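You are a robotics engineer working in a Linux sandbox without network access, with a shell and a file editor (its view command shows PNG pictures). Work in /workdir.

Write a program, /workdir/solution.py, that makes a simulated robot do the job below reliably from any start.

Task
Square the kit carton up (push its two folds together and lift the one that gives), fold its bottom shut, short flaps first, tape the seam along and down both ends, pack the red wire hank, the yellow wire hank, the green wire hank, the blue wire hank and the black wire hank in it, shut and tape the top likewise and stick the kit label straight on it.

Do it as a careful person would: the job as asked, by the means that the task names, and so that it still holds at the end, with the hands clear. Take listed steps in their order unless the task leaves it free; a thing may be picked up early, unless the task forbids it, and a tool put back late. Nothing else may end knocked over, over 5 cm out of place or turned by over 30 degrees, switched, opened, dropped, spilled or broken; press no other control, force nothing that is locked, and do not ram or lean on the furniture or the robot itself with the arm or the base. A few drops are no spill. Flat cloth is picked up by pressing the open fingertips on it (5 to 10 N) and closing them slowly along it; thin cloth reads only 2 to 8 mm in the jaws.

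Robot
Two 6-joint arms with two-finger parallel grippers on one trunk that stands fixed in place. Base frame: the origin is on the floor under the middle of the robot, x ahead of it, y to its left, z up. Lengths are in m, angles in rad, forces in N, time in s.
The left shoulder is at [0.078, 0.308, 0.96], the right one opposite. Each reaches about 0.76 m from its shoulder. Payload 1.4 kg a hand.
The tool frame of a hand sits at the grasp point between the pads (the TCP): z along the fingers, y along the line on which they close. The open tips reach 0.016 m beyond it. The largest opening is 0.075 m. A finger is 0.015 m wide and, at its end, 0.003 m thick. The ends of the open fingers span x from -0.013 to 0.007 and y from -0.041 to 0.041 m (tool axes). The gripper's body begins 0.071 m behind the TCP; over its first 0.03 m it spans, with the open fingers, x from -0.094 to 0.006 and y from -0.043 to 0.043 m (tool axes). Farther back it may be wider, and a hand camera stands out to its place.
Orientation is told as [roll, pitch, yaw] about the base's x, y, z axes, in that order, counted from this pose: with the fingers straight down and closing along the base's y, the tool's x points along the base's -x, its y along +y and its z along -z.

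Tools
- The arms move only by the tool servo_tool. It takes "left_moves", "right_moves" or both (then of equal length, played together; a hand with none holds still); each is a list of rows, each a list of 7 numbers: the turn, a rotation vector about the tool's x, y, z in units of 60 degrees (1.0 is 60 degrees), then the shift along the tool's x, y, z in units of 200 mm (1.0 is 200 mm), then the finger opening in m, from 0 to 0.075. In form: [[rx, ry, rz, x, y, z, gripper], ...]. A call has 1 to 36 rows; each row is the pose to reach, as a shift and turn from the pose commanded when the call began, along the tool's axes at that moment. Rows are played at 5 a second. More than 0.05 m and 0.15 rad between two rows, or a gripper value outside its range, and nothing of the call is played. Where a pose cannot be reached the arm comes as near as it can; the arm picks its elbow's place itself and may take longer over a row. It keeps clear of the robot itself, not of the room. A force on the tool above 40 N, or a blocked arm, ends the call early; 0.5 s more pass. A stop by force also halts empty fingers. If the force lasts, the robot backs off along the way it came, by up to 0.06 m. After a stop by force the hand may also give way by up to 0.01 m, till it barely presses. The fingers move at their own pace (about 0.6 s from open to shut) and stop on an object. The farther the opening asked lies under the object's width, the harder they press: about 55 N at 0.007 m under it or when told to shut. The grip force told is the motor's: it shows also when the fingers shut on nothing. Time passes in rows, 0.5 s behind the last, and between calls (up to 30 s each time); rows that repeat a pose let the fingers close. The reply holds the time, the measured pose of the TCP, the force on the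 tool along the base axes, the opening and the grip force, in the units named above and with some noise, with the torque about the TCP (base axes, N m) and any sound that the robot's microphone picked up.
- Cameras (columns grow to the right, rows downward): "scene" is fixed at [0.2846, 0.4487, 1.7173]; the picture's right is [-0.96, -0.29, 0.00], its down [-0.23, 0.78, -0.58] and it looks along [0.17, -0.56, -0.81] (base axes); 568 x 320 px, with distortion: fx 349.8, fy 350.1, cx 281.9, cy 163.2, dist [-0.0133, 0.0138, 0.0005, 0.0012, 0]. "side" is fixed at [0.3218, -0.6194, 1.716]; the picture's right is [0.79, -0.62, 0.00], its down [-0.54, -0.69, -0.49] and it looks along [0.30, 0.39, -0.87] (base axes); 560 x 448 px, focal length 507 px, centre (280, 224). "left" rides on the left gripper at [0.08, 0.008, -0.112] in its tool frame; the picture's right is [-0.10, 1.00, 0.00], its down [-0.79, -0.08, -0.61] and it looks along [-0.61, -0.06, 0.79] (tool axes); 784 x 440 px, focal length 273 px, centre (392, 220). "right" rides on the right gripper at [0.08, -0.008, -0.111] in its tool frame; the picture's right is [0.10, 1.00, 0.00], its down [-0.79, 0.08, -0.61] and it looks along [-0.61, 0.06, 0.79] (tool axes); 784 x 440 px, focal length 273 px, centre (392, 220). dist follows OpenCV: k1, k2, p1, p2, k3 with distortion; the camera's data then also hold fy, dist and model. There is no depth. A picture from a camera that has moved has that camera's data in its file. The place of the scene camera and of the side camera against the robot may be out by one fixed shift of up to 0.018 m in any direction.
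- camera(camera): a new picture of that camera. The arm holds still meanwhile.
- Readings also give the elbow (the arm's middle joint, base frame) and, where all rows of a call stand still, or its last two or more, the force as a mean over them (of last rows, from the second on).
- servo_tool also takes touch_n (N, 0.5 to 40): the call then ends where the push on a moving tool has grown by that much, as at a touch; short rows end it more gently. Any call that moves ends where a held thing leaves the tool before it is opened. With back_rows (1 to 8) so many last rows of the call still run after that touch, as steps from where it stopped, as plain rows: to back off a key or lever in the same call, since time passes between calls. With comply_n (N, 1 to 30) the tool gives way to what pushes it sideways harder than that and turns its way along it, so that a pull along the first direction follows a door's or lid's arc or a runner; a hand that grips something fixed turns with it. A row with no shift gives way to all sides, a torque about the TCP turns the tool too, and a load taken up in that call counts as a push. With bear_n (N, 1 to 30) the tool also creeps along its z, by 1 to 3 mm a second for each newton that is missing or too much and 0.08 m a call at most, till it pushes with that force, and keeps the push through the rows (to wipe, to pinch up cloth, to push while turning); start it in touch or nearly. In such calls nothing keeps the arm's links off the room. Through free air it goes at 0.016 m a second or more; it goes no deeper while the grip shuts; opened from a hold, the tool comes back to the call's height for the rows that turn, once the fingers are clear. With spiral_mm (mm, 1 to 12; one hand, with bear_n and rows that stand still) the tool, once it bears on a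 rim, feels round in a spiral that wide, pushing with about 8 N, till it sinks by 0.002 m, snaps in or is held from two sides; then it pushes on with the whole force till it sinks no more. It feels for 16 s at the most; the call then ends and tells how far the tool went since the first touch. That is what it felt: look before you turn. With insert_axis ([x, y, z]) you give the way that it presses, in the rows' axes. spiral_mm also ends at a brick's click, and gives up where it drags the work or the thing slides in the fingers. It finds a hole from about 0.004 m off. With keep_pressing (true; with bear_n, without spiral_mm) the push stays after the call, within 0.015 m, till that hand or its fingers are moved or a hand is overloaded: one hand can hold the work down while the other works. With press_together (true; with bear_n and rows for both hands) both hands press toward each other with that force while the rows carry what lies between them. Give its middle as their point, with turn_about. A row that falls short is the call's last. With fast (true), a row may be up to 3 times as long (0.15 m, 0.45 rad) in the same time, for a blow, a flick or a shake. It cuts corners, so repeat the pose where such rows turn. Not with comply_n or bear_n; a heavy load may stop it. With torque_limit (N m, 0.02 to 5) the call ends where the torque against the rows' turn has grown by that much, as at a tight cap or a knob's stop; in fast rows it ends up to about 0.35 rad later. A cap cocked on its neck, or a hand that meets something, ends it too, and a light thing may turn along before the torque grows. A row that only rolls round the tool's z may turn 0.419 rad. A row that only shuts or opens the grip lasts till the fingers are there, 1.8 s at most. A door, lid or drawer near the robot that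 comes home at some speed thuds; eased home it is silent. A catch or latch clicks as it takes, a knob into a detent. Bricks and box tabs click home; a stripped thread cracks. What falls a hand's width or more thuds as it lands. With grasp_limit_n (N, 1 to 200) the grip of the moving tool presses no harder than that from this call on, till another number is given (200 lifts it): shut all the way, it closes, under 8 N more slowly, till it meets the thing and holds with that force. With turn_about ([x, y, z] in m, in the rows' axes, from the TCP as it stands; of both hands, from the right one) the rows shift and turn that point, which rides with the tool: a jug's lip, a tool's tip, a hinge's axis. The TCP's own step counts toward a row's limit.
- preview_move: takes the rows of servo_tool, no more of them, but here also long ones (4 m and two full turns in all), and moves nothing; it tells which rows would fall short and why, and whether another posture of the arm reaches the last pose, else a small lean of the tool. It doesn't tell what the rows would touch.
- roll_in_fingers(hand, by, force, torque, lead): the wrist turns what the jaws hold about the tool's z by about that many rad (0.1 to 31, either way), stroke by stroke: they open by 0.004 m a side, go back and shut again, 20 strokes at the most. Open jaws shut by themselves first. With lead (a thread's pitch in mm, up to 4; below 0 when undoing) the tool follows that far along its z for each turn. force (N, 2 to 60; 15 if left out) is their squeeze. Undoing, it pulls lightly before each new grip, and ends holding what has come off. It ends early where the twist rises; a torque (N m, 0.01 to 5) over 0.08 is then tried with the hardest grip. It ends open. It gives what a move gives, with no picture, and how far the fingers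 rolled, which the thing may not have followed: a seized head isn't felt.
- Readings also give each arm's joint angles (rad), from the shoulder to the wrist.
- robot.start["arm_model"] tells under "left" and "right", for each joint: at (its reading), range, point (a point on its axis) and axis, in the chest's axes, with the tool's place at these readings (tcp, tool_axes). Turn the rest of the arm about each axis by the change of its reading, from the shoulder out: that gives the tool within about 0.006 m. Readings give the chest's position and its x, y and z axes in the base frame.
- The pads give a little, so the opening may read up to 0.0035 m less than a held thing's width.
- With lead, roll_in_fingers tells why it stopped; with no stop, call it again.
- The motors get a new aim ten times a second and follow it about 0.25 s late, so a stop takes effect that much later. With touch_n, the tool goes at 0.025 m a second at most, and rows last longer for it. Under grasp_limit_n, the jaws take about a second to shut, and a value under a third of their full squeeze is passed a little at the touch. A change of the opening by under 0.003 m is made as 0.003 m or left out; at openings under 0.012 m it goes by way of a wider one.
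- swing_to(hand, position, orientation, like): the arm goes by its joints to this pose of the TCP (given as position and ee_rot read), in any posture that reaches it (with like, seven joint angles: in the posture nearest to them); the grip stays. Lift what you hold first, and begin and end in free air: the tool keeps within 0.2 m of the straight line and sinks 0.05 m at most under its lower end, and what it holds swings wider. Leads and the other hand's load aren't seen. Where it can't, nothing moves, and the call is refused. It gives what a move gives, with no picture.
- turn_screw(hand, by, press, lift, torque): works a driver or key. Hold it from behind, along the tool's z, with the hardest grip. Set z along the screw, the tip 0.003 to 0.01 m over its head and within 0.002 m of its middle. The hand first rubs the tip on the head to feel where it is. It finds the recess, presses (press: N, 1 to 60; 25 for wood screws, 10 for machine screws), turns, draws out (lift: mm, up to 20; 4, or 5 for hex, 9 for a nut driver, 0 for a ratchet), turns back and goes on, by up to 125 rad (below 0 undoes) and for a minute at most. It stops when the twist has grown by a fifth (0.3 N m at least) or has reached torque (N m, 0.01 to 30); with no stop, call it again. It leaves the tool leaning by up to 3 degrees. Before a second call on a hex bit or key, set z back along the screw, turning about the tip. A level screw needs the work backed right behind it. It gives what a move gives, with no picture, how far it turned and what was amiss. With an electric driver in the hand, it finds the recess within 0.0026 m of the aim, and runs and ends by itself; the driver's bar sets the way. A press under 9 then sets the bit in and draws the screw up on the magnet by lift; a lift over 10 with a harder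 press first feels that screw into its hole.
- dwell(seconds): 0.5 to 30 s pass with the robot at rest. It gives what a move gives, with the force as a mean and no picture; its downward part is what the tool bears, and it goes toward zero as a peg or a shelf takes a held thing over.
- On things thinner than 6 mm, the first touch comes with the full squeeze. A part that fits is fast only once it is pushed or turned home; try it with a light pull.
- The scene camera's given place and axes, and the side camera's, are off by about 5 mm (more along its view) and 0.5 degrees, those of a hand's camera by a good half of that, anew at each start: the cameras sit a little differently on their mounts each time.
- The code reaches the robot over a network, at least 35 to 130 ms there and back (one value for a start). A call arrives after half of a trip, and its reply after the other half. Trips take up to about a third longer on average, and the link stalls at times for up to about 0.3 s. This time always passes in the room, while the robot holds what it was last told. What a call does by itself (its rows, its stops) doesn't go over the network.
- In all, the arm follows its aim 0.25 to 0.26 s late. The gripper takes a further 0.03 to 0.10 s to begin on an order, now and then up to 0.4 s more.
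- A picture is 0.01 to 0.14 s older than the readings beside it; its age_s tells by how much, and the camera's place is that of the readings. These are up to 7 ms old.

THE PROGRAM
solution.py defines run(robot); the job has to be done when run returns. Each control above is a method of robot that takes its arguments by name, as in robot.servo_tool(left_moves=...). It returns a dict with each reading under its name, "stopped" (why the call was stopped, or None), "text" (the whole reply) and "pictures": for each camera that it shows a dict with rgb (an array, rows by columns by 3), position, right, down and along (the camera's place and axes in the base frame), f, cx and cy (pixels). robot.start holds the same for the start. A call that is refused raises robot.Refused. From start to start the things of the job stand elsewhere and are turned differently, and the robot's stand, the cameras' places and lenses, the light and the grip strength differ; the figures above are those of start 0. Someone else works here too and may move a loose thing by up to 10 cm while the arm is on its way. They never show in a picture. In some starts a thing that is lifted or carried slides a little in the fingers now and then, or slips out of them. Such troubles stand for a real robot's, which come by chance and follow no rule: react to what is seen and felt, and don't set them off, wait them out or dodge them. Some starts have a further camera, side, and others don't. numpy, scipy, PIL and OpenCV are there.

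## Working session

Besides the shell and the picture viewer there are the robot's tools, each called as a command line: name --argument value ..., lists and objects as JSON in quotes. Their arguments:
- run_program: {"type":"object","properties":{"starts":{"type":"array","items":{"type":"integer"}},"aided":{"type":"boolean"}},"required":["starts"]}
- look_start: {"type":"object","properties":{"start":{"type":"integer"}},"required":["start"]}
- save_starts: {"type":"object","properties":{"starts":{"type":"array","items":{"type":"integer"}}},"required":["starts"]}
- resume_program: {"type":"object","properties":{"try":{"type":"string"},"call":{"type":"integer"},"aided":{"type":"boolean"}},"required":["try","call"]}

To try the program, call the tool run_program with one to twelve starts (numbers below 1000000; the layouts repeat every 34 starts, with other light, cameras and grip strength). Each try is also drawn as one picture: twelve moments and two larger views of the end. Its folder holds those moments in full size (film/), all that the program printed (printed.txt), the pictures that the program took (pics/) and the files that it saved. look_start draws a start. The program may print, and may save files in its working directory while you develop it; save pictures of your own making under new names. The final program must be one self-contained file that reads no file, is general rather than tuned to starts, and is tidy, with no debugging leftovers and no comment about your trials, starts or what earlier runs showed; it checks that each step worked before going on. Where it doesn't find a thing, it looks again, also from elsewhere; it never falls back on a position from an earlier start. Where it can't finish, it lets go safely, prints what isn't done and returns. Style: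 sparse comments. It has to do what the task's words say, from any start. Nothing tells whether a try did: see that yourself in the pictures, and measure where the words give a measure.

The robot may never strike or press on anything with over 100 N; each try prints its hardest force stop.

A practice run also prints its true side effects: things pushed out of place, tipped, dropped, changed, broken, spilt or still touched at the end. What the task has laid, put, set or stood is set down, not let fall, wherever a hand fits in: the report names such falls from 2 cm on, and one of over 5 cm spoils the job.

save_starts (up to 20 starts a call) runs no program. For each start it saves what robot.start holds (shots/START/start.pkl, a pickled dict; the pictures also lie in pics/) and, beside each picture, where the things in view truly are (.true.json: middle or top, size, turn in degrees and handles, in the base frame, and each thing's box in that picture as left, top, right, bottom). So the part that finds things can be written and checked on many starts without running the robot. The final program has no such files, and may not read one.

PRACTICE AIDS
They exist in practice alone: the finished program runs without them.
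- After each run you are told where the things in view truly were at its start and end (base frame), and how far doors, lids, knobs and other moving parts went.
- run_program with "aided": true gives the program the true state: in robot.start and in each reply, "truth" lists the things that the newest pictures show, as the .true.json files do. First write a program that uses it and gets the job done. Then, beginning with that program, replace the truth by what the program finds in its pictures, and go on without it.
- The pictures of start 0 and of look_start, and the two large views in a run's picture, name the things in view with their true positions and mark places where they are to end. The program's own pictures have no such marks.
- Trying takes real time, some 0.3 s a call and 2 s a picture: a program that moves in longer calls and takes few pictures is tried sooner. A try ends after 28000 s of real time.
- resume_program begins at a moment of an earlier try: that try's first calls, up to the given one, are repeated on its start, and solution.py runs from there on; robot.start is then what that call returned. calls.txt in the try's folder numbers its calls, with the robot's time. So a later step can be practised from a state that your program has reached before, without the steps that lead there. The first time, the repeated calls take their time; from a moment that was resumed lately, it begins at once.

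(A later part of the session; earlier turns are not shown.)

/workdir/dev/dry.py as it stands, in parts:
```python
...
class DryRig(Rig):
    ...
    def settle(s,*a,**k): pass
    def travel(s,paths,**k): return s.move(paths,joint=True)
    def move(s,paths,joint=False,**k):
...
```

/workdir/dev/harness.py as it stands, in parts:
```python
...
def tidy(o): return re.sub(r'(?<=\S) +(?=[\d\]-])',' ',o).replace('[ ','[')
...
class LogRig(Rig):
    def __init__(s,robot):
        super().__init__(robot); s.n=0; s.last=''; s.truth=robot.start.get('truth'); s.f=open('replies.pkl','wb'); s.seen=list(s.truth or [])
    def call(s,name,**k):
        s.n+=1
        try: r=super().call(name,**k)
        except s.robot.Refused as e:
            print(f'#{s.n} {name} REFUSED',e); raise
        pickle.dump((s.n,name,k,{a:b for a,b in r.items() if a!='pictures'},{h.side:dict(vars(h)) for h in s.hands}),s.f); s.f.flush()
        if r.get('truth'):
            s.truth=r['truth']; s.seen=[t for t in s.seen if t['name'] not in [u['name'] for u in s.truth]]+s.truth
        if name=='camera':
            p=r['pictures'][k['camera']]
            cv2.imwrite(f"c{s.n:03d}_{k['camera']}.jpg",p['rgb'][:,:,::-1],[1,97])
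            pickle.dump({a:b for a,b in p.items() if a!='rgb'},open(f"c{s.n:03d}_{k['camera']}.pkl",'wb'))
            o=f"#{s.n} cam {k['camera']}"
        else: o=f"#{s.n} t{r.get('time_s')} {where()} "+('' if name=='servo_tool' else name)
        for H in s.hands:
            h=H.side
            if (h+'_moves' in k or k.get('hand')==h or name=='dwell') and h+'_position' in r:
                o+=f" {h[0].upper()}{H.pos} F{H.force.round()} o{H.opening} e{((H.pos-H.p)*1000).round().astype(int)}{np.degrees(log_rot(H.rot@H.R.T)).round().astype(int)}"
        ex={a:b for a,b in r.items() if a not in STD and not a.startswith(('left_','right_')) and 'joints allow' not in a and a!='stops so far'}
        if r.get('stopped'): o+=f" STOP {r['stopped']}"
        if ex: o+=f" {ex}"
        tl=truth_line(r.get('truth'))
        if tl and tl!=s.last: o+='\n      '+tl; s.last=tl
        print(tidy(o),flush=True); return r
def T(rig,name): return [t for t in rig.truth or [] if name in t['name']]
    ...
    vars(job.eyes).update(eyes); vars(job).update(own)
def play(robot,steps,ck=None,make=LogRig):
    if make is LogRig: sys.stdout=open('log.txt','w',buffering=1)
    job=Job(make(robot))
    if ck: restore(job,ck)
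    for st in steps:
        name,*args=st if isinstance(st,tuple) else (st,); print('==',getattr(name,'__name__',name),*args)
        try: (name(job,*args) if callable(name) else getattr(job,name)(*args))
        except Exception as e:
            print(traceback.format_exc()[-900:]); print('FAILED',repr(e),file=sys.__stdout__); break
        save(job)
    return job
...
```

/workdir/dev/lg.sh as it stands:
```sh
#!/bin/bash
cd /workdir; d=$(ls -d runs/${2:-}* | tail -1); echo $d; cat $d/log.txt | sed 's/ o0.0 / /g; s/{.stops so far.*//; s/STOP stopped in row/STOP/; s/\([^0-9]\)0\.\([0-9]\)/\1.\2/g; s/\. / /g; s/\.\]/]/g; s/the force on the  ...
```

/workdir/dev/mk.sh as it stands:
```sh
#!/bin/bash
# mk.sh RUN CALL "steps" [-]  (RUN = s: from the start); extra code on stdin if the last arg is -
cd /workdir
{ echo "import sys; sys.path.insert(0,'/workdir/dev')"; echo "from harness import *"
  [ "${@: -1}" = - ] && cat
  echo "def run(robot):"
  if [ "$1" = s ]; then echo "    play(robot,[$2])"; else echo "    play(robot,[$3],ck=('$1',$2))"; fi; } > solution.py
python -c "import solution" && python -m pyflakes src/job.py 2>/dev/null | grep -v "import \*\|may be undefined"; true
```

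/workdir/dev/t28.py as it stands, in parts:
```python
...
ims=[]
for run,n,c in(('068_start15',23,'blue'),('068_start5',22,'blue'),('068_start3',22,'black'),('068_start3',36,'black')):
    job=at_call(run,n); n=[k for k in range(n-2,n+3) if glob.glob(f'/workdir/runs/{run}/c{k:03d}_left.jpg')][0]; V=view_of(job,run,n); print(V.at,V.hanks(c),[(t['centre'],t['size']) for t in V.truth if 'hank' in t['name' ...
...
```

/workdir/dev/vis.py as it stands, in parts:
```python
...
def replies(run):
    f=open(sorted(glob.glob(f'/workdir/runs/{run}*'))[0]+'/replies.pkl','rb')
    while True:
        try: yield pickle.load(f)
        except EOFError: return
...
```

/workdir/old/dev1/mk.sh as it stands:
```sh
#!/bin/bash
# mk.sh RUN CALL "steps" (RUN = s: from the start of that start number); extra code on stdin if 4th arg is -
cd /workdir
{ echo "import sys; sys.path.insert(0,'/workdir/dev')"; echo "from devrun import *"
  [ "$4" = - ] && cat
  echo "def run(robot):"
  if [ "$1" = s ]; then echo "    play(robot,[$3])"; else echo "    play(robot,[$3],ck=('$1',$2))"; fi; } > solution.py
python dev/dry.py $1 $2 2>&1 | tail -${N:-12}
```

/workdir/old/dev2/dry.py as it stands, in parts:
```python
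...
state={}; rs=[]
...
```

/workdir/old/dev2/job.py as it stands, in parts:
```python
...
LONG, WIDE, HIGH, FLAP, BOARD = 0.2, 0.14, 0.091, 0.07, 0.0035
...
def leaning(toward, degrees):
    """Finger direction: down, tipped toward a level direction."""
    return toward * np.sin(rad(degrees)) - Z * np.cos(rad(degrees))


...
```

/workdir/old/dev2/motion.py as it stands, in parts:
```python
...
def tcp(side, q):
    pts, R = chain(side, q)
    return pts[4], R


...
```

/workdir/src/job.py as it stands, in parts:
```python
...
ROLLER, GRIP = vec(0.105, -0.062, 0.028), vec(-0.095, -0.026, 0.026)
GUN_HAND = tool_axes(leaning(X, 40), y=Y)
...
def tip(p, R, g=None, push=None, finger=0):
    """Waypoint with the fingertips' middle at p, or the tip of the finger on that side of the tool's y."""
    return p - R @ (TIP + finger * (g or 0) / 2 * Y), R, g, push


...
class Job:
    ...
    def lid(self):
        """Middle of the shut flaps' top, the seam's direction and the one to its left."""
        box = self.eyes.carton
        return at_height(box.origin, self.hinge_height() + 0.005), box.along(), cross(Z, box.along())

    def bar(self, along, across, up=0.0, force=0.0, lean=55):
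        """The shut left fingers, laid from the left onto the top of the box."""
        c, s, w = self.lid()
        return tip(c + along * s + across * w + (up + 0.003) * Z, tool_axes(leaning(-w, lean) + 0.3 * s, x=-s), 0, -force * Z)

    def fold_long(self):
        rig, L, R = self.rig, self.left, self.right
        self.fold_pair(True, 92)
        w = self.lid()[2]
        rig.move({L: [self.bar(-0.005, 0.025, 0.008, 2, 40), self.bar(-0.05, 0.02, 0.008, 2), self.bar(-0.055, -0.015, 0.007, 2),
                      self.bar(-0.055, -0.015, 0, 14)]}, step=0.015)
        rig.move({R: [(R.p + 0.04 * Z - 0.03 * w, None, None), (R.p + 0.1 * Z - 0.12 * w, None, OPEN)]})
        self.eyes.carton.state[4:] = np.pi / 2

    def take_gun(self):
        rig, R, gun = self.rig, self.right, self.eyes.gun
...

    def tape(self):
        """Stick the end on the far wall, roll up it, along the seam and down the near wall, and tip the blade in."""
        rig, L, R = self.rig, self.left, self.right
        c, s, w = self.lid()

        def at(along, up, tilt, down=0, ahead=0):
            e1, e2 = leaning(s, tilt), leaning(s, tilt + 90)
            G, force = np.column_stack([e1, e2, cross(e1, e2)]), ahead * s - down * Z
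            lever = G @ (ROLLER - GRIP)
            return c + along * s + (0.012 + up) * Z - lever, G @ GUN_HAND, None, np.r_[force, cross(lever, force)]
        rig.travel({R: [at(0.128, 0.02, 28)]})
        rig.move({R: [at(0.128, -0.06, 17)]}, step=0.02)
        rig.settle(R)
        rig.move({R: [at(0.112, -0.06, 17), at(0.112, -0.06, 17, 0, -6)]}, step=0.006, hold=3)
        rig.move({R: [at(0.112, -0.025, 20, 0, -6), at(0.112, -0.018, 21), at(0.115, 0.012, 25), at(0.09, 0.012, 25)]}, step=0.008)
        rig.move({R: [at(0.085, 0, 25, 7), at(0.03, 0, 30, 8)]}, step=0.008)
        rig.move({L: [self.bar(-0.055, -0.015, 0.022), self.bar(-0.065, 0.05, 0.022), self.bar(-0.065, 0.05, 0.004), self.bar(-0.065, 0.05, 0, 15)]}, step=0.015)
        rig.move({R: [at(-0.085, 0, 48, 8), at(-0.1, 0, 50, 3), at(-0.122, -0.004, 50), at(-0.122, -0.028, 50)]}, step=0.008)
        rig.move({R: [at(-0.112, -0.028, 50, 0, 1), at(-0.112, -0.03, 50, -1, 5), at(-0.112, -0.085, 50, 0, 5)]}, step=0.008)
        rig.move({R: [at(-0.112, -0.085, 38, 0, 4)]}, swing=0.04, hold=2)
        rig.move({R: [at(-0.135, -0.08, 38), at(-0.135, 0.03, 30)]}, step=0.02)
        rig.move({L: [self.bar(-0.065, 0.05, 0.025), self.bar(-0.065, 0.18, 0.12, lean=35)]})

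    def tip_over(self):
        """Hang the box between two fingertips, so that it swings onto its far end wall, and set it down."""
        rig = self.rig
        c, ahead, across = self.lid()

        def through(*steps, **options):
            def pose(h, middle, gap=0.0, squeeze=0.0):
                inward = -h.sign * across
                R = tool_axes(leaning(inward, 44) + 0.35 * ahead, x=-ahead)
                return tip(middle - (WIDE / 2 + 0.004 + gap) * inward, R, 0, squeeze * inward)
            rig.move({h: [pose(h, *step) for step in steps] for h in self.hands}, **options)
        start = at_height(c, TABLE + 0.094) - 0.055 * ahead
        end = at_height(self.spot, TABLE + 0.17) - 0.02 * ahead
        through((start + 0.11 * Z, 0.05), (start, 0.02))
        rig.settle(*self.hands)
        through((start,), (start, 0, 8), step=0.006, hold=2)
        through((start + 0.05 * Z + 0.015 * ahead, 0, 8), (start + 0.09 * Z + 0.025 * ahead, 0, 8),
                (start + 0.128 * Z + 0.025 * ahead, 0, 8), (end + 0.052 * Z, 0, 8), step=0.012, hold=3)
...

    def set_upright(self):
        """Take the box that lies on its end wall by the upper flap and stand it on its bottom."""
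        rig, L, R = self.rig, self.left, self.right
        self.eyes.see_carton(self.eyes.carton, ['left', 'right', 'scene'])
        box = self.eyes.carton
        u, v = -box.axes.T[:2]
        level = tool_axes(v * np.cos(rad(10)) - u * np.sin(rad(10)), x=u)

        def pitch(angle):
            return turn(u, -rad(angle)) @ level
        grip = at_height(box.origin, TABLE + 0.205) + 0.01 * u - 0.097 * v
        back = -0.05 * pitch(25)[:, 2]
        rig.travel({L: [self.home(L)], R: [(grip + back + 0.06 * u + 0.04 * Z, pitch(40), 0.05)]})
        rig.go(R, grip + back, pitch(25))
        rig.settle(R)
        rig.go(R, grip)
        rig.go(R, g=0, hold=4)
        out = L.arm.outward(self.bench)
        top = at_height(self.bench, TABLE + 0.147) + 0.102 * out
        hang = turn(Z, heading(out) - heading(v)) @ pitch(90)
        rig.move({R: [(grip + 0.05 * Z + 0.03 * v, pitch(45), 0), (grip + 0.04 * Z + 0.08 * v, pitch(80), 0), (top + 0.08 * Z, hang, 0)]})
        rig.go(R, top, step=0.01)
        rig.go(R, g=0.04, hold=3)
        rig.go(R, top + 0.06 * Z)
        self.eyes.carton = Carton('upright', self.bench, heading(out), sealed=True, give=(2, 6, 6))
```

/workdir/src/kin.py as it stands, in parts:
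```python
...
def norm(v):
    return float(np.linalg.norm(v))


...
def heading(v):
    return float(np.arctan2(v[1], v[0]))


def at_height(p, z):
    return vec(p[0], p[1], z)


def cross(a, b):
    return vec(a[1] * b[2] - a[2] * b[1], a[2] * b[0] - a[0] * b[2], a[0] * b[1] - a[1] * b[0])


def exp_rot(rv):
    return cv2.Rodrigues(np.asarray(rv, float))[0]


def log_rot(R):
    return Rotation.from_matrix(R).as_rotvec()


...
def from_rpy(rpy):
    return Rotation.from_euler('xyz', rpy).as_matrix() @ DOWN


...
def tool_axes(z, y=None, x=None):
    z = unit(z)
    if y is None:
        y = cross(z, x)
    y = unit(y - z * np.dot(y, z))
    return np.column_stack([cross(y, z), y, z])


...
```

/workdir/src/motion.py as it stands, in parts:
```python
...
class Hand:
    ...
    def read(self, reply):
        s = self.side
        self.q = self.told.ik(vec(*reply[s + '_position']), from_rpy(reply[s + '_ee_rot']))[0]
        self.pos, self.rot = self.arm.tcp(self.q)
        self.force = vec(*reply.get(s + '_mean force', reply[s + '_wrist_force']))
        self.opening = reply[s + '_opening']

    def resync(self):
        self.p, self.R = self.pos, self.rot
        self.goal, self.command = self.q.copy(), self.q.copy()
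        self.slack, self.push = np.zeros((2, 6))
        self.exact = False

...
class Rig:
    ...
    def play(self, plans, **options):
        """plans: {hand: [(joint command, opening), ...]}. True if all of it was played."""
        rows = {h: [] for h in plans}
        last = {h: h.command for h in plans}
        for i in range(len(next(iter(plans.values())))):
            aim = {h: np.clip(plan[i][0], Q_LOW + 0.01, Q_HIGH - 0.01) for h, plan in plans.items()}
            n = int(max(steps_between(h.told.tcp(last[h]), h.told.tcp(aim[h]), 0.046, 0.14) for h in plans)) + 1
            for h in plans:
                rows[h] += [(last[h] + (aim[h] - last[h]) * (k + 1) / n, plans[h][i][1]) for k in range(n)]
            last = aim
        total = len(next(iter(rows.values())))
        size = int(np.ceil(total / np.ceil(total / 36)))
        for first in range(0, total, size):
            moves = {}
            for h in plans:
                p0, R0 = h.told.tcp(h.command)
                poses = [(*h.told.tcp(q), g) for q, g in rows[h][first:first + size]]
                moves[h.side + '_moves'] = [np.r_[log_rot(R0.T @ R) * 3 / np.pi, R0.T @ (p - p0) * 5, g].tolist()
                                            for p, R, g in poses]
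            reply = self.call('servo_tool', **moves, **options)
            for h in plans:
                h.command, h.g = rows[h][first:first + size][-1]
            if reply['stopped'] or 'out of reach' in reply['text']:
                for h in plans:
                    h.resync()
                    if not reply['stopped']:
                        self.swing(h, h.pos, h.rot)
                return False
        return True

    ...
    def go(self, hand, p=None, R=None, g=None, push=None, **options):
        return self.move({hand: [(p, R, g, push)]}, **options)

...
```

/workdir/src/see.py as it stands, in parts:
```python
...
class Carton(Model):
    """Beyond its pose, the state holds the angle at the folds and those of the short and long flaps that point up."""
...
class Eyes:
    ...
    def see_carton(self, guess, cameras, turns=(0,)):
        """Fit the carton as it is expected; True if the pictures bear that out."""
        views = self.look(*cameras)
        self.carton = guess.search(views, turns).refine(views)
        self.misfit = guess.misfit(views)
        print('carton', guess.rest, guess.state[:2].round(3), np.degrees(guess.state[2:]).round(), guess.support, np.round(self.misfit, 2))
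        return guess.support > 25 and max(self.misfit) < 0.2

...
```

```bash
cd /workdir; python - <<'E'
s=open('src/job.py').read()
a=s.index('    def tape(self):'); b=s.index('    def set_upright(self):')
s=s[:a]+'''    def tape(self):
        """Stick the end on the far wall, roll up it, along the seam and down the near wall, and tip the blade in."""
        rig, L, R = self.rig, self.left, self.right
        c, s, w = self.lid()
        trim = 0 * X

        def at(along, up, tilt, down=0, ahead=0):
            e1, e2 = leaning(s, tilt), leaning(s, tilt + 90)
            G, force = np.column_stack([e1, e2, cross(e1, e2)]), ahead * s - down * Z
            lever = G @ (ROLLER - GRIP)
            return c + trim + along * s + (0.012 + up) * Z - lever, G @ GUN_HAND, None, np.r_[force, cross(lever, force)]

        def roller():
            return R.pos + R.rot @ GUN_HAND.T @ (ROLLER - GRIP) - c - 0.012 * Z

        def roll(*poses, **options):
            nonlocal trim
            rig.move({R: [at(*pose) for pose in poses]}, **{'step': 0.008, **options})
            print('roller', roller() @ s, roller() @ w, roller()[2])
            trim = np.clip(trim @ w - 0.5 * roller() @ w, -0.012, 0.012) * w

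        def brace(force):
            rig.go(L, push=force * s - 14 * Z)
        rig.travel({R: [at(0.13, 0.02, 28)]})
        rig.move({R: [at(0.13, -0.06, 17)]}, step=0.02)
        rig.settle(R)
        brace(4)
        held = L.pos
        roll((0.112, -0.06, 17), (0.112, -0.06, 17, 0, -5), step=0.006, hold=3)
        roll((0.112, -0.025, 20, -2, -5), (0.112, -0.018, 21, -2), (0.115, 0.012, 25), (0.09, 0.012, 25))
        roll((0.085, 0, 25, 7, -1), (0.06, 0, 27, 7, -2))
        roll((0.03, 0, 30, 7, -2))
        shift = (L.pos - held) @ s * s
        self.eyes.carton.state[:2] += shift[:2]
        c = c + shift
        rig.move({L: [self.bar(-0.055, -0.015, 0.022), self.bar(-0.06, 0.05, 0.022), self.bar(-0.06, 0.05, 0.004), self.bar(-0.06, 0.05, 0, 14)]}, step=0.015)
        roll((-0.025, 0, 38, 7, -2))
        roll((-0.075, 0, 46, 7, -2))
        roll((-0.095, 0, 49, 4, -2), (-0.127, 0.002, 50, 0, -2))
        edge = -0.127
        while roller() @ s > -0.121 and edge > -0.15:
            edge -= 0.007
            roll((edge, 0.002, 50, 0, -2))
        brace(-3)
        roll((edge + 0.003, -0.03, 50, 2, -1), (-0.112, -0.036, 50, 2, 1), (-0.112, -0.04, 50, 1, 5), (-0.112, -0.085, 50, 2, 5))
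        roll((-0.112, -0.085, 38, 0, 4), swing=0.04, hold=2)
        rig.move({R: [at(-0.135, -0.08, 38), at(-0.135, 0.03, 30)]}, step=0.02)
        rig.move({L: [self.bar(-0.06, 0.05, 0.025), self.bar(-0.06, 0.18, 0.12, lean=35)]})

    def tip_over(self):
        """Hang the box between two fingertips, so that it swings onto its far end wall, and set it down."""
        rig, eyes = self.rig, self.eyes

        def through(*steps, **options):
            def pose(h, middle, gap=0.0, squeeze=0.0):
                inward = -h.sign * across
                R = tool_axes(leaning(inward, 44) + 0.35 * ahead, x=-ahead)
                return tip(middle - (WIDE / 2 + 0.004 + gap) * inward, R, 0, squeeze * inward)
            rig.move({h: [pose(h, *step) for step in steps] for h in self.hands}, **options)
        c, ahead, across = self.lid()
        through((c - 0.06 * ahead + 0.05 * Z, 0.06))
        eyes.see_carton(eyes.carton, ['left', 'right', 'scene'])
        c, ahead, across = self.lid()
        start = at_height(c, TABLE + 0.102) - 0.06 * ahead
        end = at_height(c, TABLE + 0.158) + max(-0.025, eyes.front + 0.1 - c[0]) * ahead
        through((start, 0.02))
        rig.settle(*self.hands)
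        through((start,), (start, 0, 8), step=0.006, hold=2)
        through((start + 0.05 * Z + 0.015 * ahead, 0, 8), (start + 0.09 * Z + 0.025 * ahead, 0, 8),
                (start + 0.122 * Z + 0.025 * ahead, 0, 8), (end + 0.06 * Z + 0.015 * ahead, 0, 8), step=0.012, hold=3)
        through((end + 0.02 * Z + 0.015 * ahead, 0, 8), (end, 0, 8), step=0.008)
        through((end, 0, 1), (end, 0.025), (end + 0.09 * Z, 0.06), step=0.015)
        eyes.carton = Carton('on end', end, heading(across), sealed=True, give=(2, 4, 4))

'''+s[b:]
s=s.replace('''        self.eyes.carton.state[4:] = np.pi / 2
''','''        self.eyes.carton.state[4:] = np.pi / 2
        self.eyes.see_carton(self.eyes.carton, ['left', 'right', 'scene'])
''')
open('src/job.py','w').write(s)
E
grep -n "CHECKP" runs/069_start3/log.txt | head -5; dev/mk.sh 069_start3 162 "'fold_long','take_gun','tape',snap,'put_gun_back','tip_over','set_upright',snap"
```

```text
22:CHECKPOINT 144
38:CHECKPOINT 154
53:CHECKPOINT 162
74:CHECKPOINT 172
84:CHECKPOINT 178
```

resume_program --try "069_start3" --call 162 --aided true

```text
start 3: the program ran to its end; ended at 407 s after 76 calls; force stops 0; side effects: none; picture: runs/071_start3/film.png
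truly, at the start (base frame, m): kit carton middle [0.485, -0.277, 0.742], turned -57.0 degrees; wire hank middle [0.402, -0.073, 0.753], turned -22.0 degrees; kit carton inside top [0.452, -0.298, 0.813], turned -57.0 degrees; wire hank middle [0.43, 0.107, 0.753], turned -36.0 degrees; wire hank middle [0.642, 0.151, 0.753], turned 54.0 degrees; wire hank middle [0.525, 0.229, 0.753], turned 86.0 degrees; wire hank middle [0.505, 0.007, 0.753], turned 0.0 degrees; kit label middle [0.631, -0.012, 0.815], turned -65.0 degrees; kit carton left bottom flap middle [0.404, -0.294, 0.748], turned to 0.0 degrees (shut 90.0, open 0.0); kit carton left wall middle [0.469, -0.252, 0.748], turned to 2.0 degrees (shut 90.0, open 0.0); kit carton front bottom flap middle [0.417, -0.321, 0.742], turned to 0.0 degrees (shut 90.0, open 0.0); kit carton left top flap middle [0.533, -0.209, 0.748], turned to 0.0 degrees (shut 90.0, open 0.0); kit carton front top flap middle [0.553, -0.232, 0.742], turned to 0.0 degrees (shut 90.0, open 0.0); kit carton back bottom flap middle [0.494, -0.438, 0.751], turned to 0.0 degrees (shut 90.0, open 0.0); kit carton back wall middle [0.562, -0.394, 0.751], turned to 178.0 degrees (shut 90.0, open 0.0); kit carton back top flap middle [0.63, -0.349, 0.751], turned to 0.0 degrees (shut 90.0, open 0.0)
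truly, at the end (base frame, m): kit carton middle [0.46, -0.035, 0.856], turned -170.0 degrees; wire hank middle [0.395, 0.026, 0.753], turned -70.0 degrees; kit carton inside top [0.472, -0.106, 0.896], turned -170.0 degrees; wire hank middle [0.43, 0.107, 0.753], turned -36.0 degrees; wire hank middle [0.642, 0.151, 0.753], turned 54.0 degrees; wire hank middle [0.525, 0.229, 0.753], turned 86.0 degrees; wire hank middle [0.5, 0.038, 0.753], turned 1.0 degrees; kit label middle [0.631, -0.012, 0.815], turned -65.0 degrees; kit carton back wall middle [0.489, -0.176, 0.856], turned to 88.1 degrees (shut 90.0, open 0.0); kit carton back bottom flap middle [0.483, -0.141, 0.902], turned to 89.9 degrees (shut 90.0, open 0.0); kit carton right bottom flap middle [0.409, -0.115, 0.898], turned to 89.7 degrees (shut 90.0, open 0.0); kit carton back top flap middle [0.489, -0.177, 0.775], turned to -1.3 degrees (shut 90.0, open 0.0); kit carton left bottom flap middle [0.54, -0.095, 0.898], turned to 89.7 degrees (shut 90.0, open 0.0); kit carton front bottom flap middle [0.466, -0.07, 0.902], turned to 89.9 degrees (shut 90.0, open 0.0); kit carton right wall middle [0.374, -0.123, 0.856], turned to 91.9 degrees (shut 90.0, open 0.0); kit carton right top flap middle [0.374, -0.122, 0.779], turned to 0.0 degrees (shut 90.0, open 0.0)
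truly, parts that move: kit carton left bottom flap turns from 90 (shut) to 0 (open) degrees: 0 at the start, 0 to 146.4 on the way, 89.7 at the end; kit carton left wall turns from 90 (shut) to 0 (open) degrees: 2 at the start, 2 to 91.4 on the way, 87.3 at the end; kit carton front bottom flap turns from 90 (shut) to 0 (open) degrees: 0 at the start, -1.5 to 90.3 on the way, 89.9 at the end; kit carton left top flap turns from 90 (shut) to 0 (open) degrees: 0 at the start, 0 to 0 on the way, 0 at the end; kit carton front top flap turns from 90 (shut) to 0 (open) degrees: 0 at the start, 0 to 2.4 on the way, 1.4 at the end; kit carton back bottom flap turns from 90 (shut) to 0 (open) degrees: 0 at the start, -19.1 to 90.3 on the way, 89.9 at the end; kit carton back wall turns from 90 (shut) to 0 (open) degrees: 178 at the start, 87.4 to 178 on the way, 88.1 at the end; kit carton back top flap turns from 90 (shut) to 0 (open) degrees: 0 at the start, -1.9 to 3 on the way, -1.3 at the end
```

```bash
cd /workdir; python - <<'E'
s=open('dev/harness.py').read()
s=s.replace("        if tl and tl!=s.last: o+='\\n      '+tl; s.last=tl","""        cur=dict(re.findall(r'([A-Z]+)=(-?\\d+)',tl)); head=re.match(r'C\\[.*?tilt\\S+',tl); cur['C']=head[0] if head else s.was.get('C','')
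        num=lambda t:vec(*map(float,re.findall(r'-?\\d+\\.?\\d*',t)))
        new={k:v for k,v in cur.items() if v and (k not in s.was or np.abs((num(v)-num(s.was[k]))*((1e3,1e3,1e3,1,1) if k=='C' else 1)).max()>1.5)}
        if new: o+='  | '+' '.join(v if k=='C' else f'{k}={v}' for k,v in new.items()); s.was.update(new)""").replace("s.n=0; s.last='';","s.n=0; s.was={};")
s=s.replace("def play(robot,steps","def _print(*a,**k): builtins.print(*[round(float(x),3) if isinstance(x,float) else x for x in a],**k)\nimport builtins; see.print=jobmod.print=_print\ndef play(robot,steps")
open('dev/harness.py','w').write(s)
E
H=400 dev/lg.sh 150 | grep -v "cam \|CHECKP\|_gun\|^      " | sed -n '9,200p' | sed 's/\(\.[0-9][0-9][0-9]\)[0-9]*/\1/g; s/ o.021[0-9]//'; grep "^      " runs/071*/log.txt | tail -7 | cut -c1-90; python dev/crop.py 071 0.45 -0.14 0.85 0.16 4 190-240
```

```text
#171 t285.4 fold_long:374  R[.444 -.294 1.044] F[-10 5 -6] o.074 e[4 -8 26][2 -4 0]
carton inverted [ .447 -.14 ] [ 0 94 90 90 90 84] 93 [.06 .08]
== tape
#182 t303.6 tape:424  R[.509 -.145 1.167] F[13 -2 2] o.021 e[-6 -7 38][2 -4 0]
#183 t305.4 tape:425  R[.556 -.147 1.091] F[-16 3 -11] o.021 e[3 -9 33][2 -3 0]
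#184 t306.4 tape:426  R[.55 -.139 1.077] F[15 -3 1] o.021 e[-3 -1 19][2 0 0]
#185 t307.6 tape:426  R[.55 -.136 1.051] F[-2 -1 -2] o.021 e[-3 2 -7][0 1 0]
#186 t309.6 brace:423  L[.398 -.143 .92 ] F[1 1 0] e[5 -2 4][-1 -1 0] STOP 4 (left hand): blocked
#187 t312.0 roll:418  R[.533 -.144 1.075] F[19 -2 0] o.021 e[-2 -6 17][-2 1 -2] {'heard': 'rip'}
roller .104 -.014 -.043
#188 t315.8 roll:418  R[.486 -.14 1.15 ] F[14 -3 3] o.021 e[1 -9 25][-1 1 -2]
roller .088 -.005 .036
#189 t317.9 roll:418  R[.441 -.142 1.115] F[10 -4 5] o.021 e[-8 -14 4][-3 7 -3]
roller .027 -.015 -.001
#190 t319.9 roll:418  R[.412 -.144 1.11 ] F[10 -4 3] o.021 e[3 -18 3][-4 5 -5]
roller .016 -.025 -.001
#191 t323.1 tape:436  L[.375 -.074 .911] F[1 -1 17] e[-2 5 -4][1 0 0] {'heard': 'snap'}
#192 t326.1 roll:418  R[.313 -.135 1.099] F[5 -4 5] o.021 e[-11 -8 3][-2 9 -3] {'heard': 'rip'}
roller -.064 -.007 -.008
#193 t328.9 roll:418  R[.232 -.134 1.064] F[1 -3 -2] o.021 e[-19 -8 -17][-3 15 -4] {'heard': 'snap'}
roller -.141 -.011 -.041
#194 t331.6 roll:418  R[.175 -.128 1.088] F[2 -5 -2] o.021 e[-12 -2 14][-1 5 0]
roller -.154 .008 .004
#195 t333.1 brace:423  L[.375 -.077 .916] F[0 0 1] e[-2 1 1][-1 -1 -1] STOP 2 (left hand): blocked
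#196 t336.9 roll:418  R[.2 -.147 .994] F[1 -0 2] o.021 e[-2 -16 7][-6 0 -4]
roller -.115 -.032 -.077
#197 t339.1 roll:418  R[.236 -.139 1.014] F[-6 2 -8] o.021 e[-2 -12 4][-5 0 -1]
roller -.113 -.018 -.080
#198 t341.8 tape:447  R[.242 -.13 1.133] F[-4 3 -10] o.021 e[2 -4 -4][-4 4 0]
#199 t344.0 tape:448  L[.377 .047 1.038] F[-1 -0 -5] e[0 -2 -1][1 0 0]
== snap
== tip_over
#211 t364.8 through:459  L[.375 .005 .958] F[2 1 4] e[-1 2 -6][1 1 0] R[.35 -.304 .952] F[6 -6 2] e[-26 -20 -12][-3 7 -2]
carton inverted [ .444 -.138] [ 2 91 90 91 90 91] 109 [0   .08]
#215 t367.1 through:459  L[.366 -.032 .842] F[2 0 4] e[-6 5 -10][2 2 0] R[.338 -.271 .835] F[0 -2 4] e[-41 -27 -17][-3 8 -2]
#216 t367.9 tip_over:467 swing_to L[.368 -.032 .843] F[-0 1 -2] e[-4 5 -9][2 1 0]
#217 t369.2 tip_over:467  L[.371 -.035 .848] F[0 0 -6] e[-1 1 -4][0 0 0] R[.364 -.239 .844] F[-8 1 2] e[-15 5 -8][-1 2 1]
#218 t370.2 tip_over:467  L[.373 -.037 .853] F[-0 -1 -5] e[1 0 1][0 0 0] R[.387 -.272 .855] F[-5 3 2] e[8 -28 3][0 -1 -5]
#219 t372.4 through:459  L[.367 -.074 .862] F[-6 7 2] e[-6 -18 10][-2 0 -2] R[.333 -.232 .841] F[6 -4 -3] e[-45 -7 -11][0 9 -1]
#220 t377.1 through:459  L[.44 -.083 .984] F[-12 6 -3] e[-11 -29 16][-5 -1 -4] R[.422 -.219 .948] F[-9 1 -2] e[-35 3 -20][1 10 0]
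#221 t379.9 through:459  L[.43 -.084 .931] F[11 -6 0] e[-6 -30 23][-6 -2 -4] R[.415 -.216 .917] F[10 -2 6] e[-27 6 9][5 5 1]
#222 t382.8 through:459  L[.433 .005 .999] F[-2 -1 -5] e[-1 -1 0][0 0 0] R[.423 -.298 .982] F[-9 7 -3] e[-20 -16 -16][-2 6 -2]
== set_upright
carton on end [ .51  -.145] [99 92 -0  0  0  0] 22 [.19 .26]
#226 t388.6 set_upright:487  L[.3 .299 .999] F[8 -1 4] e[0 -1 -1][0 0 0] R[.362 -.261 .993] F[4 -0 4] o.049 e[-19 -17 -13][-3 7 -2]
#227 t390.0 set_upright:488  R[.347 -.204 .945] F[0 -3 4] o.049 e[-25 -19 -21][-4 8 -2]
#228 t391.2 set_upright:489  R[.37 -.189 .965] F[-2 0 4] o.049 e[-2 -5 0][1 0 -2]
#229 t392.6 set_upright:489  R[.344 -.202 .915] F[-5 -2 -2] o.049 e[-28 -17 -51][-7 12 0]
#230 t394.0 set_upright:490  R[.39 -.192 .92 ] F[-8 -2 1] o.049 e[-25 -23 -25][-4 7 -2]
#231 t396.0 set_upright:491  R[.391 -.191 .922] F[-7 -3 1] e[-24 -22 -23][-3 7 -2]
#232 t401.1 set_upright:495  R[.494 -.237 .932] F[-14 -3 -4] e[-25 -27 -35][-3 7 -2]
#233 t403.5 set_upright:496  R[.486 -.243 .86 ] F[10 2 2] e[-32 -32 -27][-4 6 -3]
#234 t405.7 set_upright:497  R[.486 -.242 .86 ] F[0 0 -0] o.04 e[-32 -31 -27][-4 6 -3]
#235 t407.0 set_upright:498  R[.494 -.241 .913] F[-10 -2 -1] o.04 e[-25 -30 -34][-4 6 -3]
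== snap
      C[0.459, -0.089, 0.857] yaw-172.0 tilt90 FBF=90 FTF=2 KBF=90 LBF=90 RBF=90 RW=92
      C[0.458, -0.075, 0.856] yaw-171.0 tilt90 FBF=90 FTF=1 KBF=90 KTF=1 LBF=90 RBF=90 RW=
      C[0.458, -0.075, 0.856] yaw-171.0 tilt90 FBF=90 KBF=90 KTF=1 LBF=90 RBF=90 RW=92
      C[0.468, -0.073, 0.856] yaw-170.0 tilt90 FBF=90 KBF=90 KTF=1 LBF=90 RBF=90 RW=92
      C[0.474, -0.072, 0.856] yaw-169.0 tilt90 FBF=90 KBF=90 KTF=1 LBF=90 RBF=90 RW=92
      C[0.47, -0.053, 0.856] yaw-169.0 tilt90 FBF=90 KBF=90 KTF=-2 LBF=90 RBF=90 RW=92
      C[0.46, -0.035, 0.856] yaw-170.0 tilt90 FBF=90 KBF=90 KTF=-1 LBF=90 RBF=90 RW=92
```

View /workdir/out/a.png

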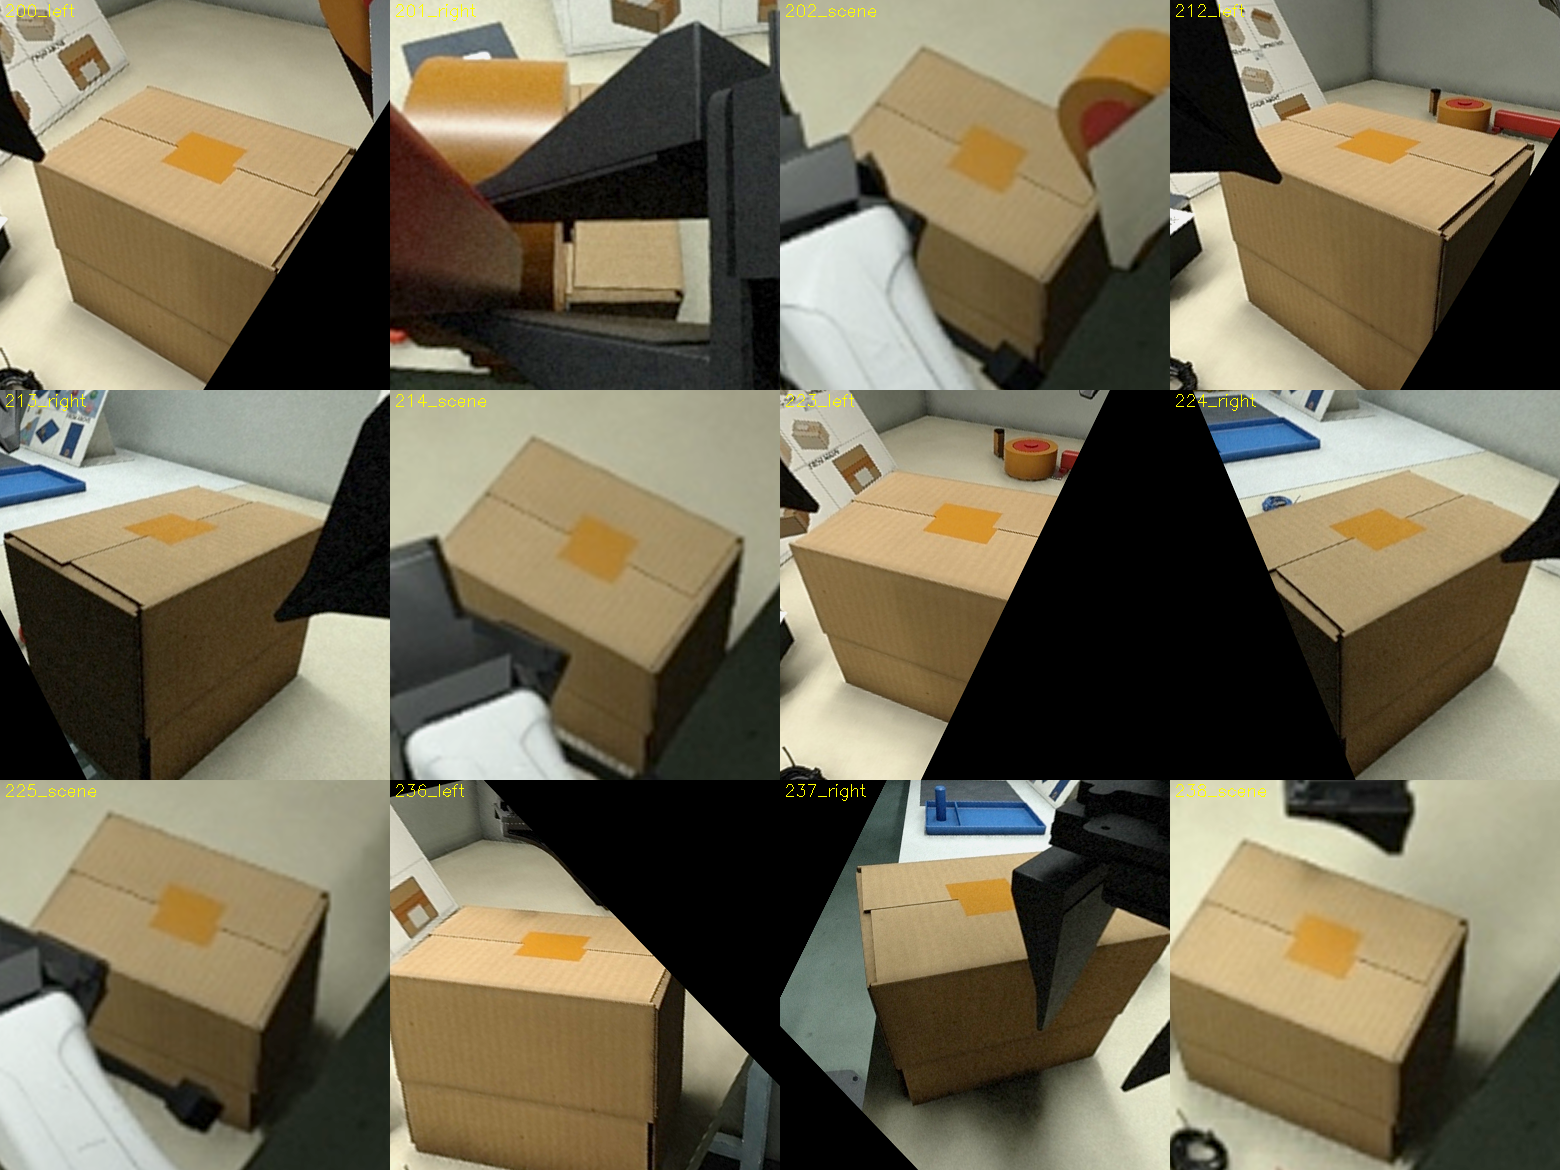

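```bash
cd /workdir; grep -n "fold_long:\|fold_pair:332\|take_gun:38[2-4]" runs/071*/log.txt | cut -c1-260; python - <<'E'
import sys; sys.path.insert(0,'dev')
from vis import *
from job import *
seen=set()
for run in ['068_start3','069_start3','070_start3','071_start3']:
  prev=None
  for r in replies(run):
    if prev and prev[1]=='servo_tool':
        for s in SIDES:
            if s+'_moves' in prev[2]:
                h=prev[4][s]; c0=Arm(s).tcp(h['command']); row=vec(*prev[2][s+'_moves'][-1]); cp=c0[0]+c0[1]@row[3:6]/5; cR=c0[1]@exp_rot(row[:3]*np.pi/3)
                m=vec(*prev[3][s+'_position']); d=norm(cp-m); a=norm(log_rot(cR.T@from_rpy(prev[3][s+'_ee_rot'])))
                if d>0.04 or prev[3]['stopped']: print(run[:3],prev[0],s,len(prev[2][s+'_moves']),round(d,3),round(a,2),prev[3][s+'_wrist_force'],(prev[3]['stopped'] or '')[:200 if prev[0]==186 else 40])
    prev=r
E
```

```text
11:#169 t279.2 fold_pair:332  L[0.441 -0.103 0.919] F[1. 5. 11.] o0.0 e[1 12 1][2 1 1] R[0.442 -0.177 0.919] F[2. -6. 12.] o0.0 e[2 -11 1][-2 0 -1]
13:#170 t283.1 fold_long:372  L[0.393 -0.141 0.916] F[0. 0. 1.] o0.0 e[8 3 1][0 0 1] STOP stopped in row 14 (left hand): the arm was blocked; the commanded pose is now the measured one {'stopped in row 14 (left hand)': 'the arm was blocked; the commanded pose 
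15:#171 t285.4 fold_long:374  R[0.444 -0.294 1.044] F[-10. 5. -6.] o0.0747 e[4 -8 26][2 -4 0]
26:#176 t290.9 take_gun:382  R[0.564 -0.645 0.825] F[-7. 5. 2.] o0.0747 e[1 1 -1][3 -1 -1]
28:#177 t291.9 take_gun:383  R[0.567 -0.652 0.83 ] F[8. -8. -3.] o0.0747 e[3 -6 4][0 -1 0]
30:#178 t292.9 take_gun:383  R[0.567 -0.647 0.829] F[14. -13. -2.] o0.0747 e[3 -1 3][-1 0 0]
32:#179 t294.5 take_gun:384  R[0.575 -0.648 0.78 ] F[-4. 2. 4.] o0.0747 e[11 -2 14][0 -2 0]
068 59 right 16 0.058 0.19 [5.6, -2.0, 4.1] 
068 68 left 16 0.094 0.24 [-11.8, 9.9, 13.9] 
068 68 right 16 0.059 0.19 [6.1, -3.1, 0.2] 
068 78 left 10 0.06 0.17 [5.8, -9.5, 5.4] 
068 78 right 10 0.059 0.19 [7.5, -3.4, 1.5] 
068 88 left 10 0.061 0.17 [4.9, -7.4, 5.2] 
068 88 right 10 0.06 0.2 [6.8, -2.6, 0.6] 
068 98 left 10 0.079 0.21 [1.9, -5.2, 10.3] 
068 98 right 10 0.059 0.19 [6.9, -3.3, 0.9] 
068 116 left 3 0.082 0.3 [6.4, 6.0, 2.9] 
068 116 right 3 0.076 0.29 [-4.4, -8.7, 0.2] 
068 117 left 2 0.121 0.42 [1.6, 1.6, 0.9] stopped in row 2 (left hand): the arm wa
068 117 right 2 0.108 0.4 [1.2, -2.6, 1.0] stopped in row 2 (left hand): the arm wa
068 118 left 4 0.106 0.38 [-2.9, 21.4, 10.1] 
068 118 right 4 0.102 0.39 [8.8, -22.9, -1.9] 
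068 119 left 2 0.1 0.36 [-3.5, 20.6, 10.6] 
068 119 right 2 0.104 0.4 [3.6, -20.4, -1.1] 
068 120 left 3 0.062 0.23 [-5.9, 18.4, 10.4] 
068 120 right 3 0.072 0.27 [2.9, -14.1, -1.2] 
068 121 right 3 0.042 0.14 [10.1, -11.9, 1.0] 
068 141 right 13 0.055 0.1 [-4.1, -2.9, 14.8] 
069 170 left 14 0.05 0.08 [1.9, 2.9, 13.0] 
069 171 left 13 0.105 0.29 [0.5, 4.0, 14.7] 
069 178 right 10 0.063 0.15 [-1.3, 1.8, -9.1] 
069 179 right 20 0.043 0.12 [12.3, -0.8, -0.3] 
069 181 right 2 0.043 0.13 [6.8, -0.2, -5.5] 
069 182 right 2 0.052 0.17 [0.0, -0.8, -8.0] 
069 186 left 12 0.116 0.36 [-1.7, -0.4, 16.7] 
069 194 right 3 0.068 0.16 [13.3, -12.6, -6.3] 
069 200 left 20 0.093 0.27 [-1.0, 3.9, 14.3] 
069 201 left 3 0.175 0.55 [0.0, 1.0, 1.7] stopped in row 3 (left hand): the arm wa
069 201 right 3 0.005 0.03 [0.9, 0.0, 0.2] stopped in row 3 (left hand): the arm wa
069 202 left 17 0.063 0.17 [-6.7, 15.9, 12.9] 
070 179 right 20 0.042 0.11 [13.1, -1.8, 1.9] 
070 183 right 2 0.044 0.13 [5.6, 1.0, -6.1] 
070 185 right 2 0.048 0.15 [7.5, -1.4, -4.5] 
070 193 left 16 0.123 0.38 [0.8, 0.8, 18.5] 
070 207 right 3 0.074 0.18 [8.0, -9.7, -6.8] 
070 218 left 18 0.041 0.15 [-12.0, 13.8, -4.2] 
070 225 right 4 0.061 0.2 [-1.4, -2.9, 3.6] 
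070 227 right 4 0.083 0.03 [-9.1, -4.1, 3.1] 
071 169 left 14 0.05 0.08 [0.8, 5.1, 10.8] 
071 170 left 14 0.143 0.41 [0.5, 0.4, 0.7] stopped in row 14 (left hand): the arm w
071 175 right 13 0.042 0.09 [0.2, 0.2, 3.3] 
071 179 right 5 0.044 0.06 [-4.1, 1.7, 3.6] 
071 180 right 4 0.043 0.07 [-13.3, 10.2, 3.3] 
071 186 left 4 0.121 0.37 [0.6, 0.9, 0.4] stopped in row 4 (left hand): the arm was blocked; the commanded pose is now the measured one
071 191 left 13 0.115 0.34 [1.0, -0.7, 17.1] 
071 195 left 2 0.129 0.4 [0.5, 0.0, 1.0] stopped in row 2 (left hand): the arm wa
071 197 right 8 0.053 0.29 [-7.0, 2.7, -7.9] 
071 203 right 25 0.072 0.21 [-3.1, 3.8, -1.3] 
071 204 right 7 0.068 0.15 [-0.3, 0.8, 3.4] 
071 205 right 3 0.076 0.15 [-13.8, 9.4, 2.8] 
071 206 right 2 0.078 0.16 [-14.3, 9.5, 1.1] 
071 207 right 7 0.053 0.07 [10.7, -8.0, 4.8] 
071 208 right 3 0.055 0.1 [11.8, -8.1, 6.0] 
071 209 right 4 0.061 0.09 [-3.1, 4.2, 3.3] 
071 210 right 6 0.059 0.12 [-12.3, 11.2, -2.1] 
071 215 right 5 0.047 0.12 [0.3, -2.3, 3.5] 
071 217 right 3 0.058 0.16 [-8.4, 1.0, 1.7] 
071 218 right 2 0.054 0.16 [-5.1, 3.2, 1.7] 
071 219 right 8 0.051 0.16 [5.4, -4.4, -2.8] 
071 220 right 20 0.044 0.13 [-9.6, 1.1, -2.2] 
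071 229 right 4 0.041 0.13 [-4.6, -2.1, -1.7] 
071 230 right 4 0.057 0.18 [-8.3, -1.5, 0.7] 
071 231 right 5 0.054 0.17 [-5.9, -2.9, 1.1] 
071 232 right 22 0.042 0.11 [-14.5, -2.7, -4.0] 
071 233 right 9 0.055 0.15 [10.4, 1.9, 2.5] 
071 234 right 4 0.055 0.15 [0.1, 1.0, 0.2] 
071 235 right 3 0.043 0.1 [-10.4, -2.1, -1.1] 
```

```bash
cd /workdir; python - <<'E'
s=open('src/motion.py').read()
s=s.replace('''                for h in plans:
                    h.resync()
''','''                for h in self.hands if reply['stopped'] else plans:
                    h.resync()
''')
open('src/motion.py','w').write(s)
s=open('src/job.py').read()
s=s.replace("self.bar(-0.055, -0.015, 0, 14)]}","self.bar(-0.055, -0.015, 0, 11.5)]}").replace("self.bar(-0.06, 0.05, 0, 14)","self.bar(-0.06, 0.05, 0, 12)").replace("push=force * s - 14 * Z","push=force * s - 11 * Z")
open('src/job.py','w').write(s)
E
sed -i 's/| cut -c1/| sed "s\/ o.02[12][0-9]*\/\/; s\/ {.stopped in.*|\/ |\/" | grep -v "cam [a-z]*$\\|CHECKP" | cut -c1/' dev/lg.sh; cat dev/lg.sh | tail -1 | cut -c150-
```

```text
^0-9]\)0\.\([0-9]\)/\1.\2/g; s/\. / /g; s/\.\]/]/g; s/the force on the tool passed its limit/force/; s/the arm was blocked.*/blocked/' | sed "s/ o.02[12][0-9]*//; s/ {.stopped in.*|/ |/" | grep -v "cam [a-z]*$\|CHECKP" | cut -c1-${1:-190} | head -${H:-70}
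```

resume_program --try "069_start3" --call 162 --aided true

```text
start 3: the program ran to its end; ended at 400 s after 71 calls; force stops 0; side effects: none; picture: runs/072_start3/film.png
truly, at the start (base frame, m): kit carton middle [0.485, -0.277, 0.742], turned -57.0 degrees; wire hank middle [0.402, -0.073, 0.753], turned -22.0 degrees; kit carton inside top [0.452, -0.298, 0.813], turned -57.0 degrees; wire hank middle [0.43, 0.107, 0.753], turned -36.0 degrees; wire hank middle [0.642, 0.151, 0.753], turned 54.0 degrees; wire hank middle [0.525, 0.229, 0.753], turned 86.0 degrees; wire hank middle [0.505, 0.007, 0.753], turned 0.0 degrees; kit label middle [0.631, -0.012, 0.815], turned -65.0 degrees; kit carton left bottom flap middle [0.404, -0.294, 0.748], turned to 0.0 degrees (shut 90.0, open 0.0); kit carton left wall middle [0.469, -0.252, 0.748], turned to 2.0 degrees (shut 90.0, open 0.0); kit carton front bottom flap middle [0.417, -0.321, 0.742], turned to 0.0 degrees (shut 90.0, open 0.0); kit carton left top flap middle [0.533, -0.209, 0.748], turned to 0.0 degrees (shut 90.0, open 0.0); kit carton front top flap middle [0.553, -0.232, 0.742], turned to 0.0 degrees (shut 90.0, open 0.0); kit carton back bottom flap middle [0.494, -0.438, 0.751], turned to 0.0 degrees (shut 90.0, open 0.0); kit carton back wall middle [0.562, -0.394, 0.751], turned to 178.0 degrees (shut 90.0, open 0.0); kit carton back top flap middle [0.63, -0.349, 0.751], turned to 0.0 degrees (shut 90.0, open 0.0)
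truly, at the end (base frame, m): kit carton middle [0.505, -0.08, 0.788], turned -46.0 degrees; wire hank middle [0.395, 0.026, 0.753], turned -70.0 degrees; kit carton inside top [0.453, -0.13, 0.748], turned -46.0 degrees; wire hank middle [0.43, 0.107, 0.753], turned -36.0 degrees; wire hank middle [0.642, 0.151, 0.753], turned 54.0 degrees; wire hank middle [0.525, 0.229, 0.753], turned 86.0 degrees; wire hank middle [0.5, 0.038, 0.753], turned 1.0 degrees; kit label middle [0.631, -0.012, 0.815], turned -65.0 degrees; kit carton right top flap middle [0.523, -0.203, 0.865], turned to -2.8 degrees (shut 90.0, open 0.0); kit carton back top flap middle [0.398, -0.177, 0.869], turned to 0.4 degrees (shut 90.0, open 0.0); kit carton front top flap middle [0.504, -0.081, 0.87], turned to 0.9 degrees (shut 90.0, open 0.0); kit carton right wall middle [0.522, -0.202, 0.788], turned to 91.9 degrees (shut 90.0, open 0.0); kit carton back wall middle [0.398, -0.177, 0.787], turned to 88.1 degrees (shut 90.0, open 0.0); kit carton right bottom flap middle [0.499, -0.175, 0.746], turned to 89.7 degrees (shut 90.0, open 0.0); kit carton left top flap middle [0.38, -0.056, 0.865], turned to 0.2 degrees (shut 90.0, open 0.0); kit carton back bottom flap middle [0.424, -0.152, 0.742], turned to 90.0 degrees (shut 90.0, open 0.0)
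truly, parts that move: kit carton left bottom flap turns from 90 (shut) to 0 (open) degrees: 0 at the start, 0 to 90.2 on the way, 89.8 at the end; kit carton left wall turns from 90 (shut) to 0 (open) degrees: 2 at the start, 2 to 91.9 on the way, 91.9 at the end; kit carton front bottom flap turns from 90 (shut) to 0 (open) degrees: 0 at the start, -1.3 to 90.3 on the way, 89.6 at the end; kit carton left top flap turns from 90 (shut) to 0 (open) degrees: 0 at the start, 0 to 0.2 on the way, 0.2 at the end; kit carton front top flap turns from 90 (shut) to 0 (open) degrees: 0 at the start, -0.1 to 1.6 on the way, 0.9 at the end; kit carton back bottom flap turns from 90 (shut) to 0 (open) degrees: 0 at the start, -0.9 to 90.4 on the way, 90 at the end; kit carton back wall turns from 90 (shut) to 0 (open) degrees: 178 at the start, 88.1 to 178 on the way, 88.1 at the end; kit carton back top flap turns from 90 (shut) to 0 (open) degrees: 0 at the start, -1.1 to 1.7 on the way, 0.4 at the end
```

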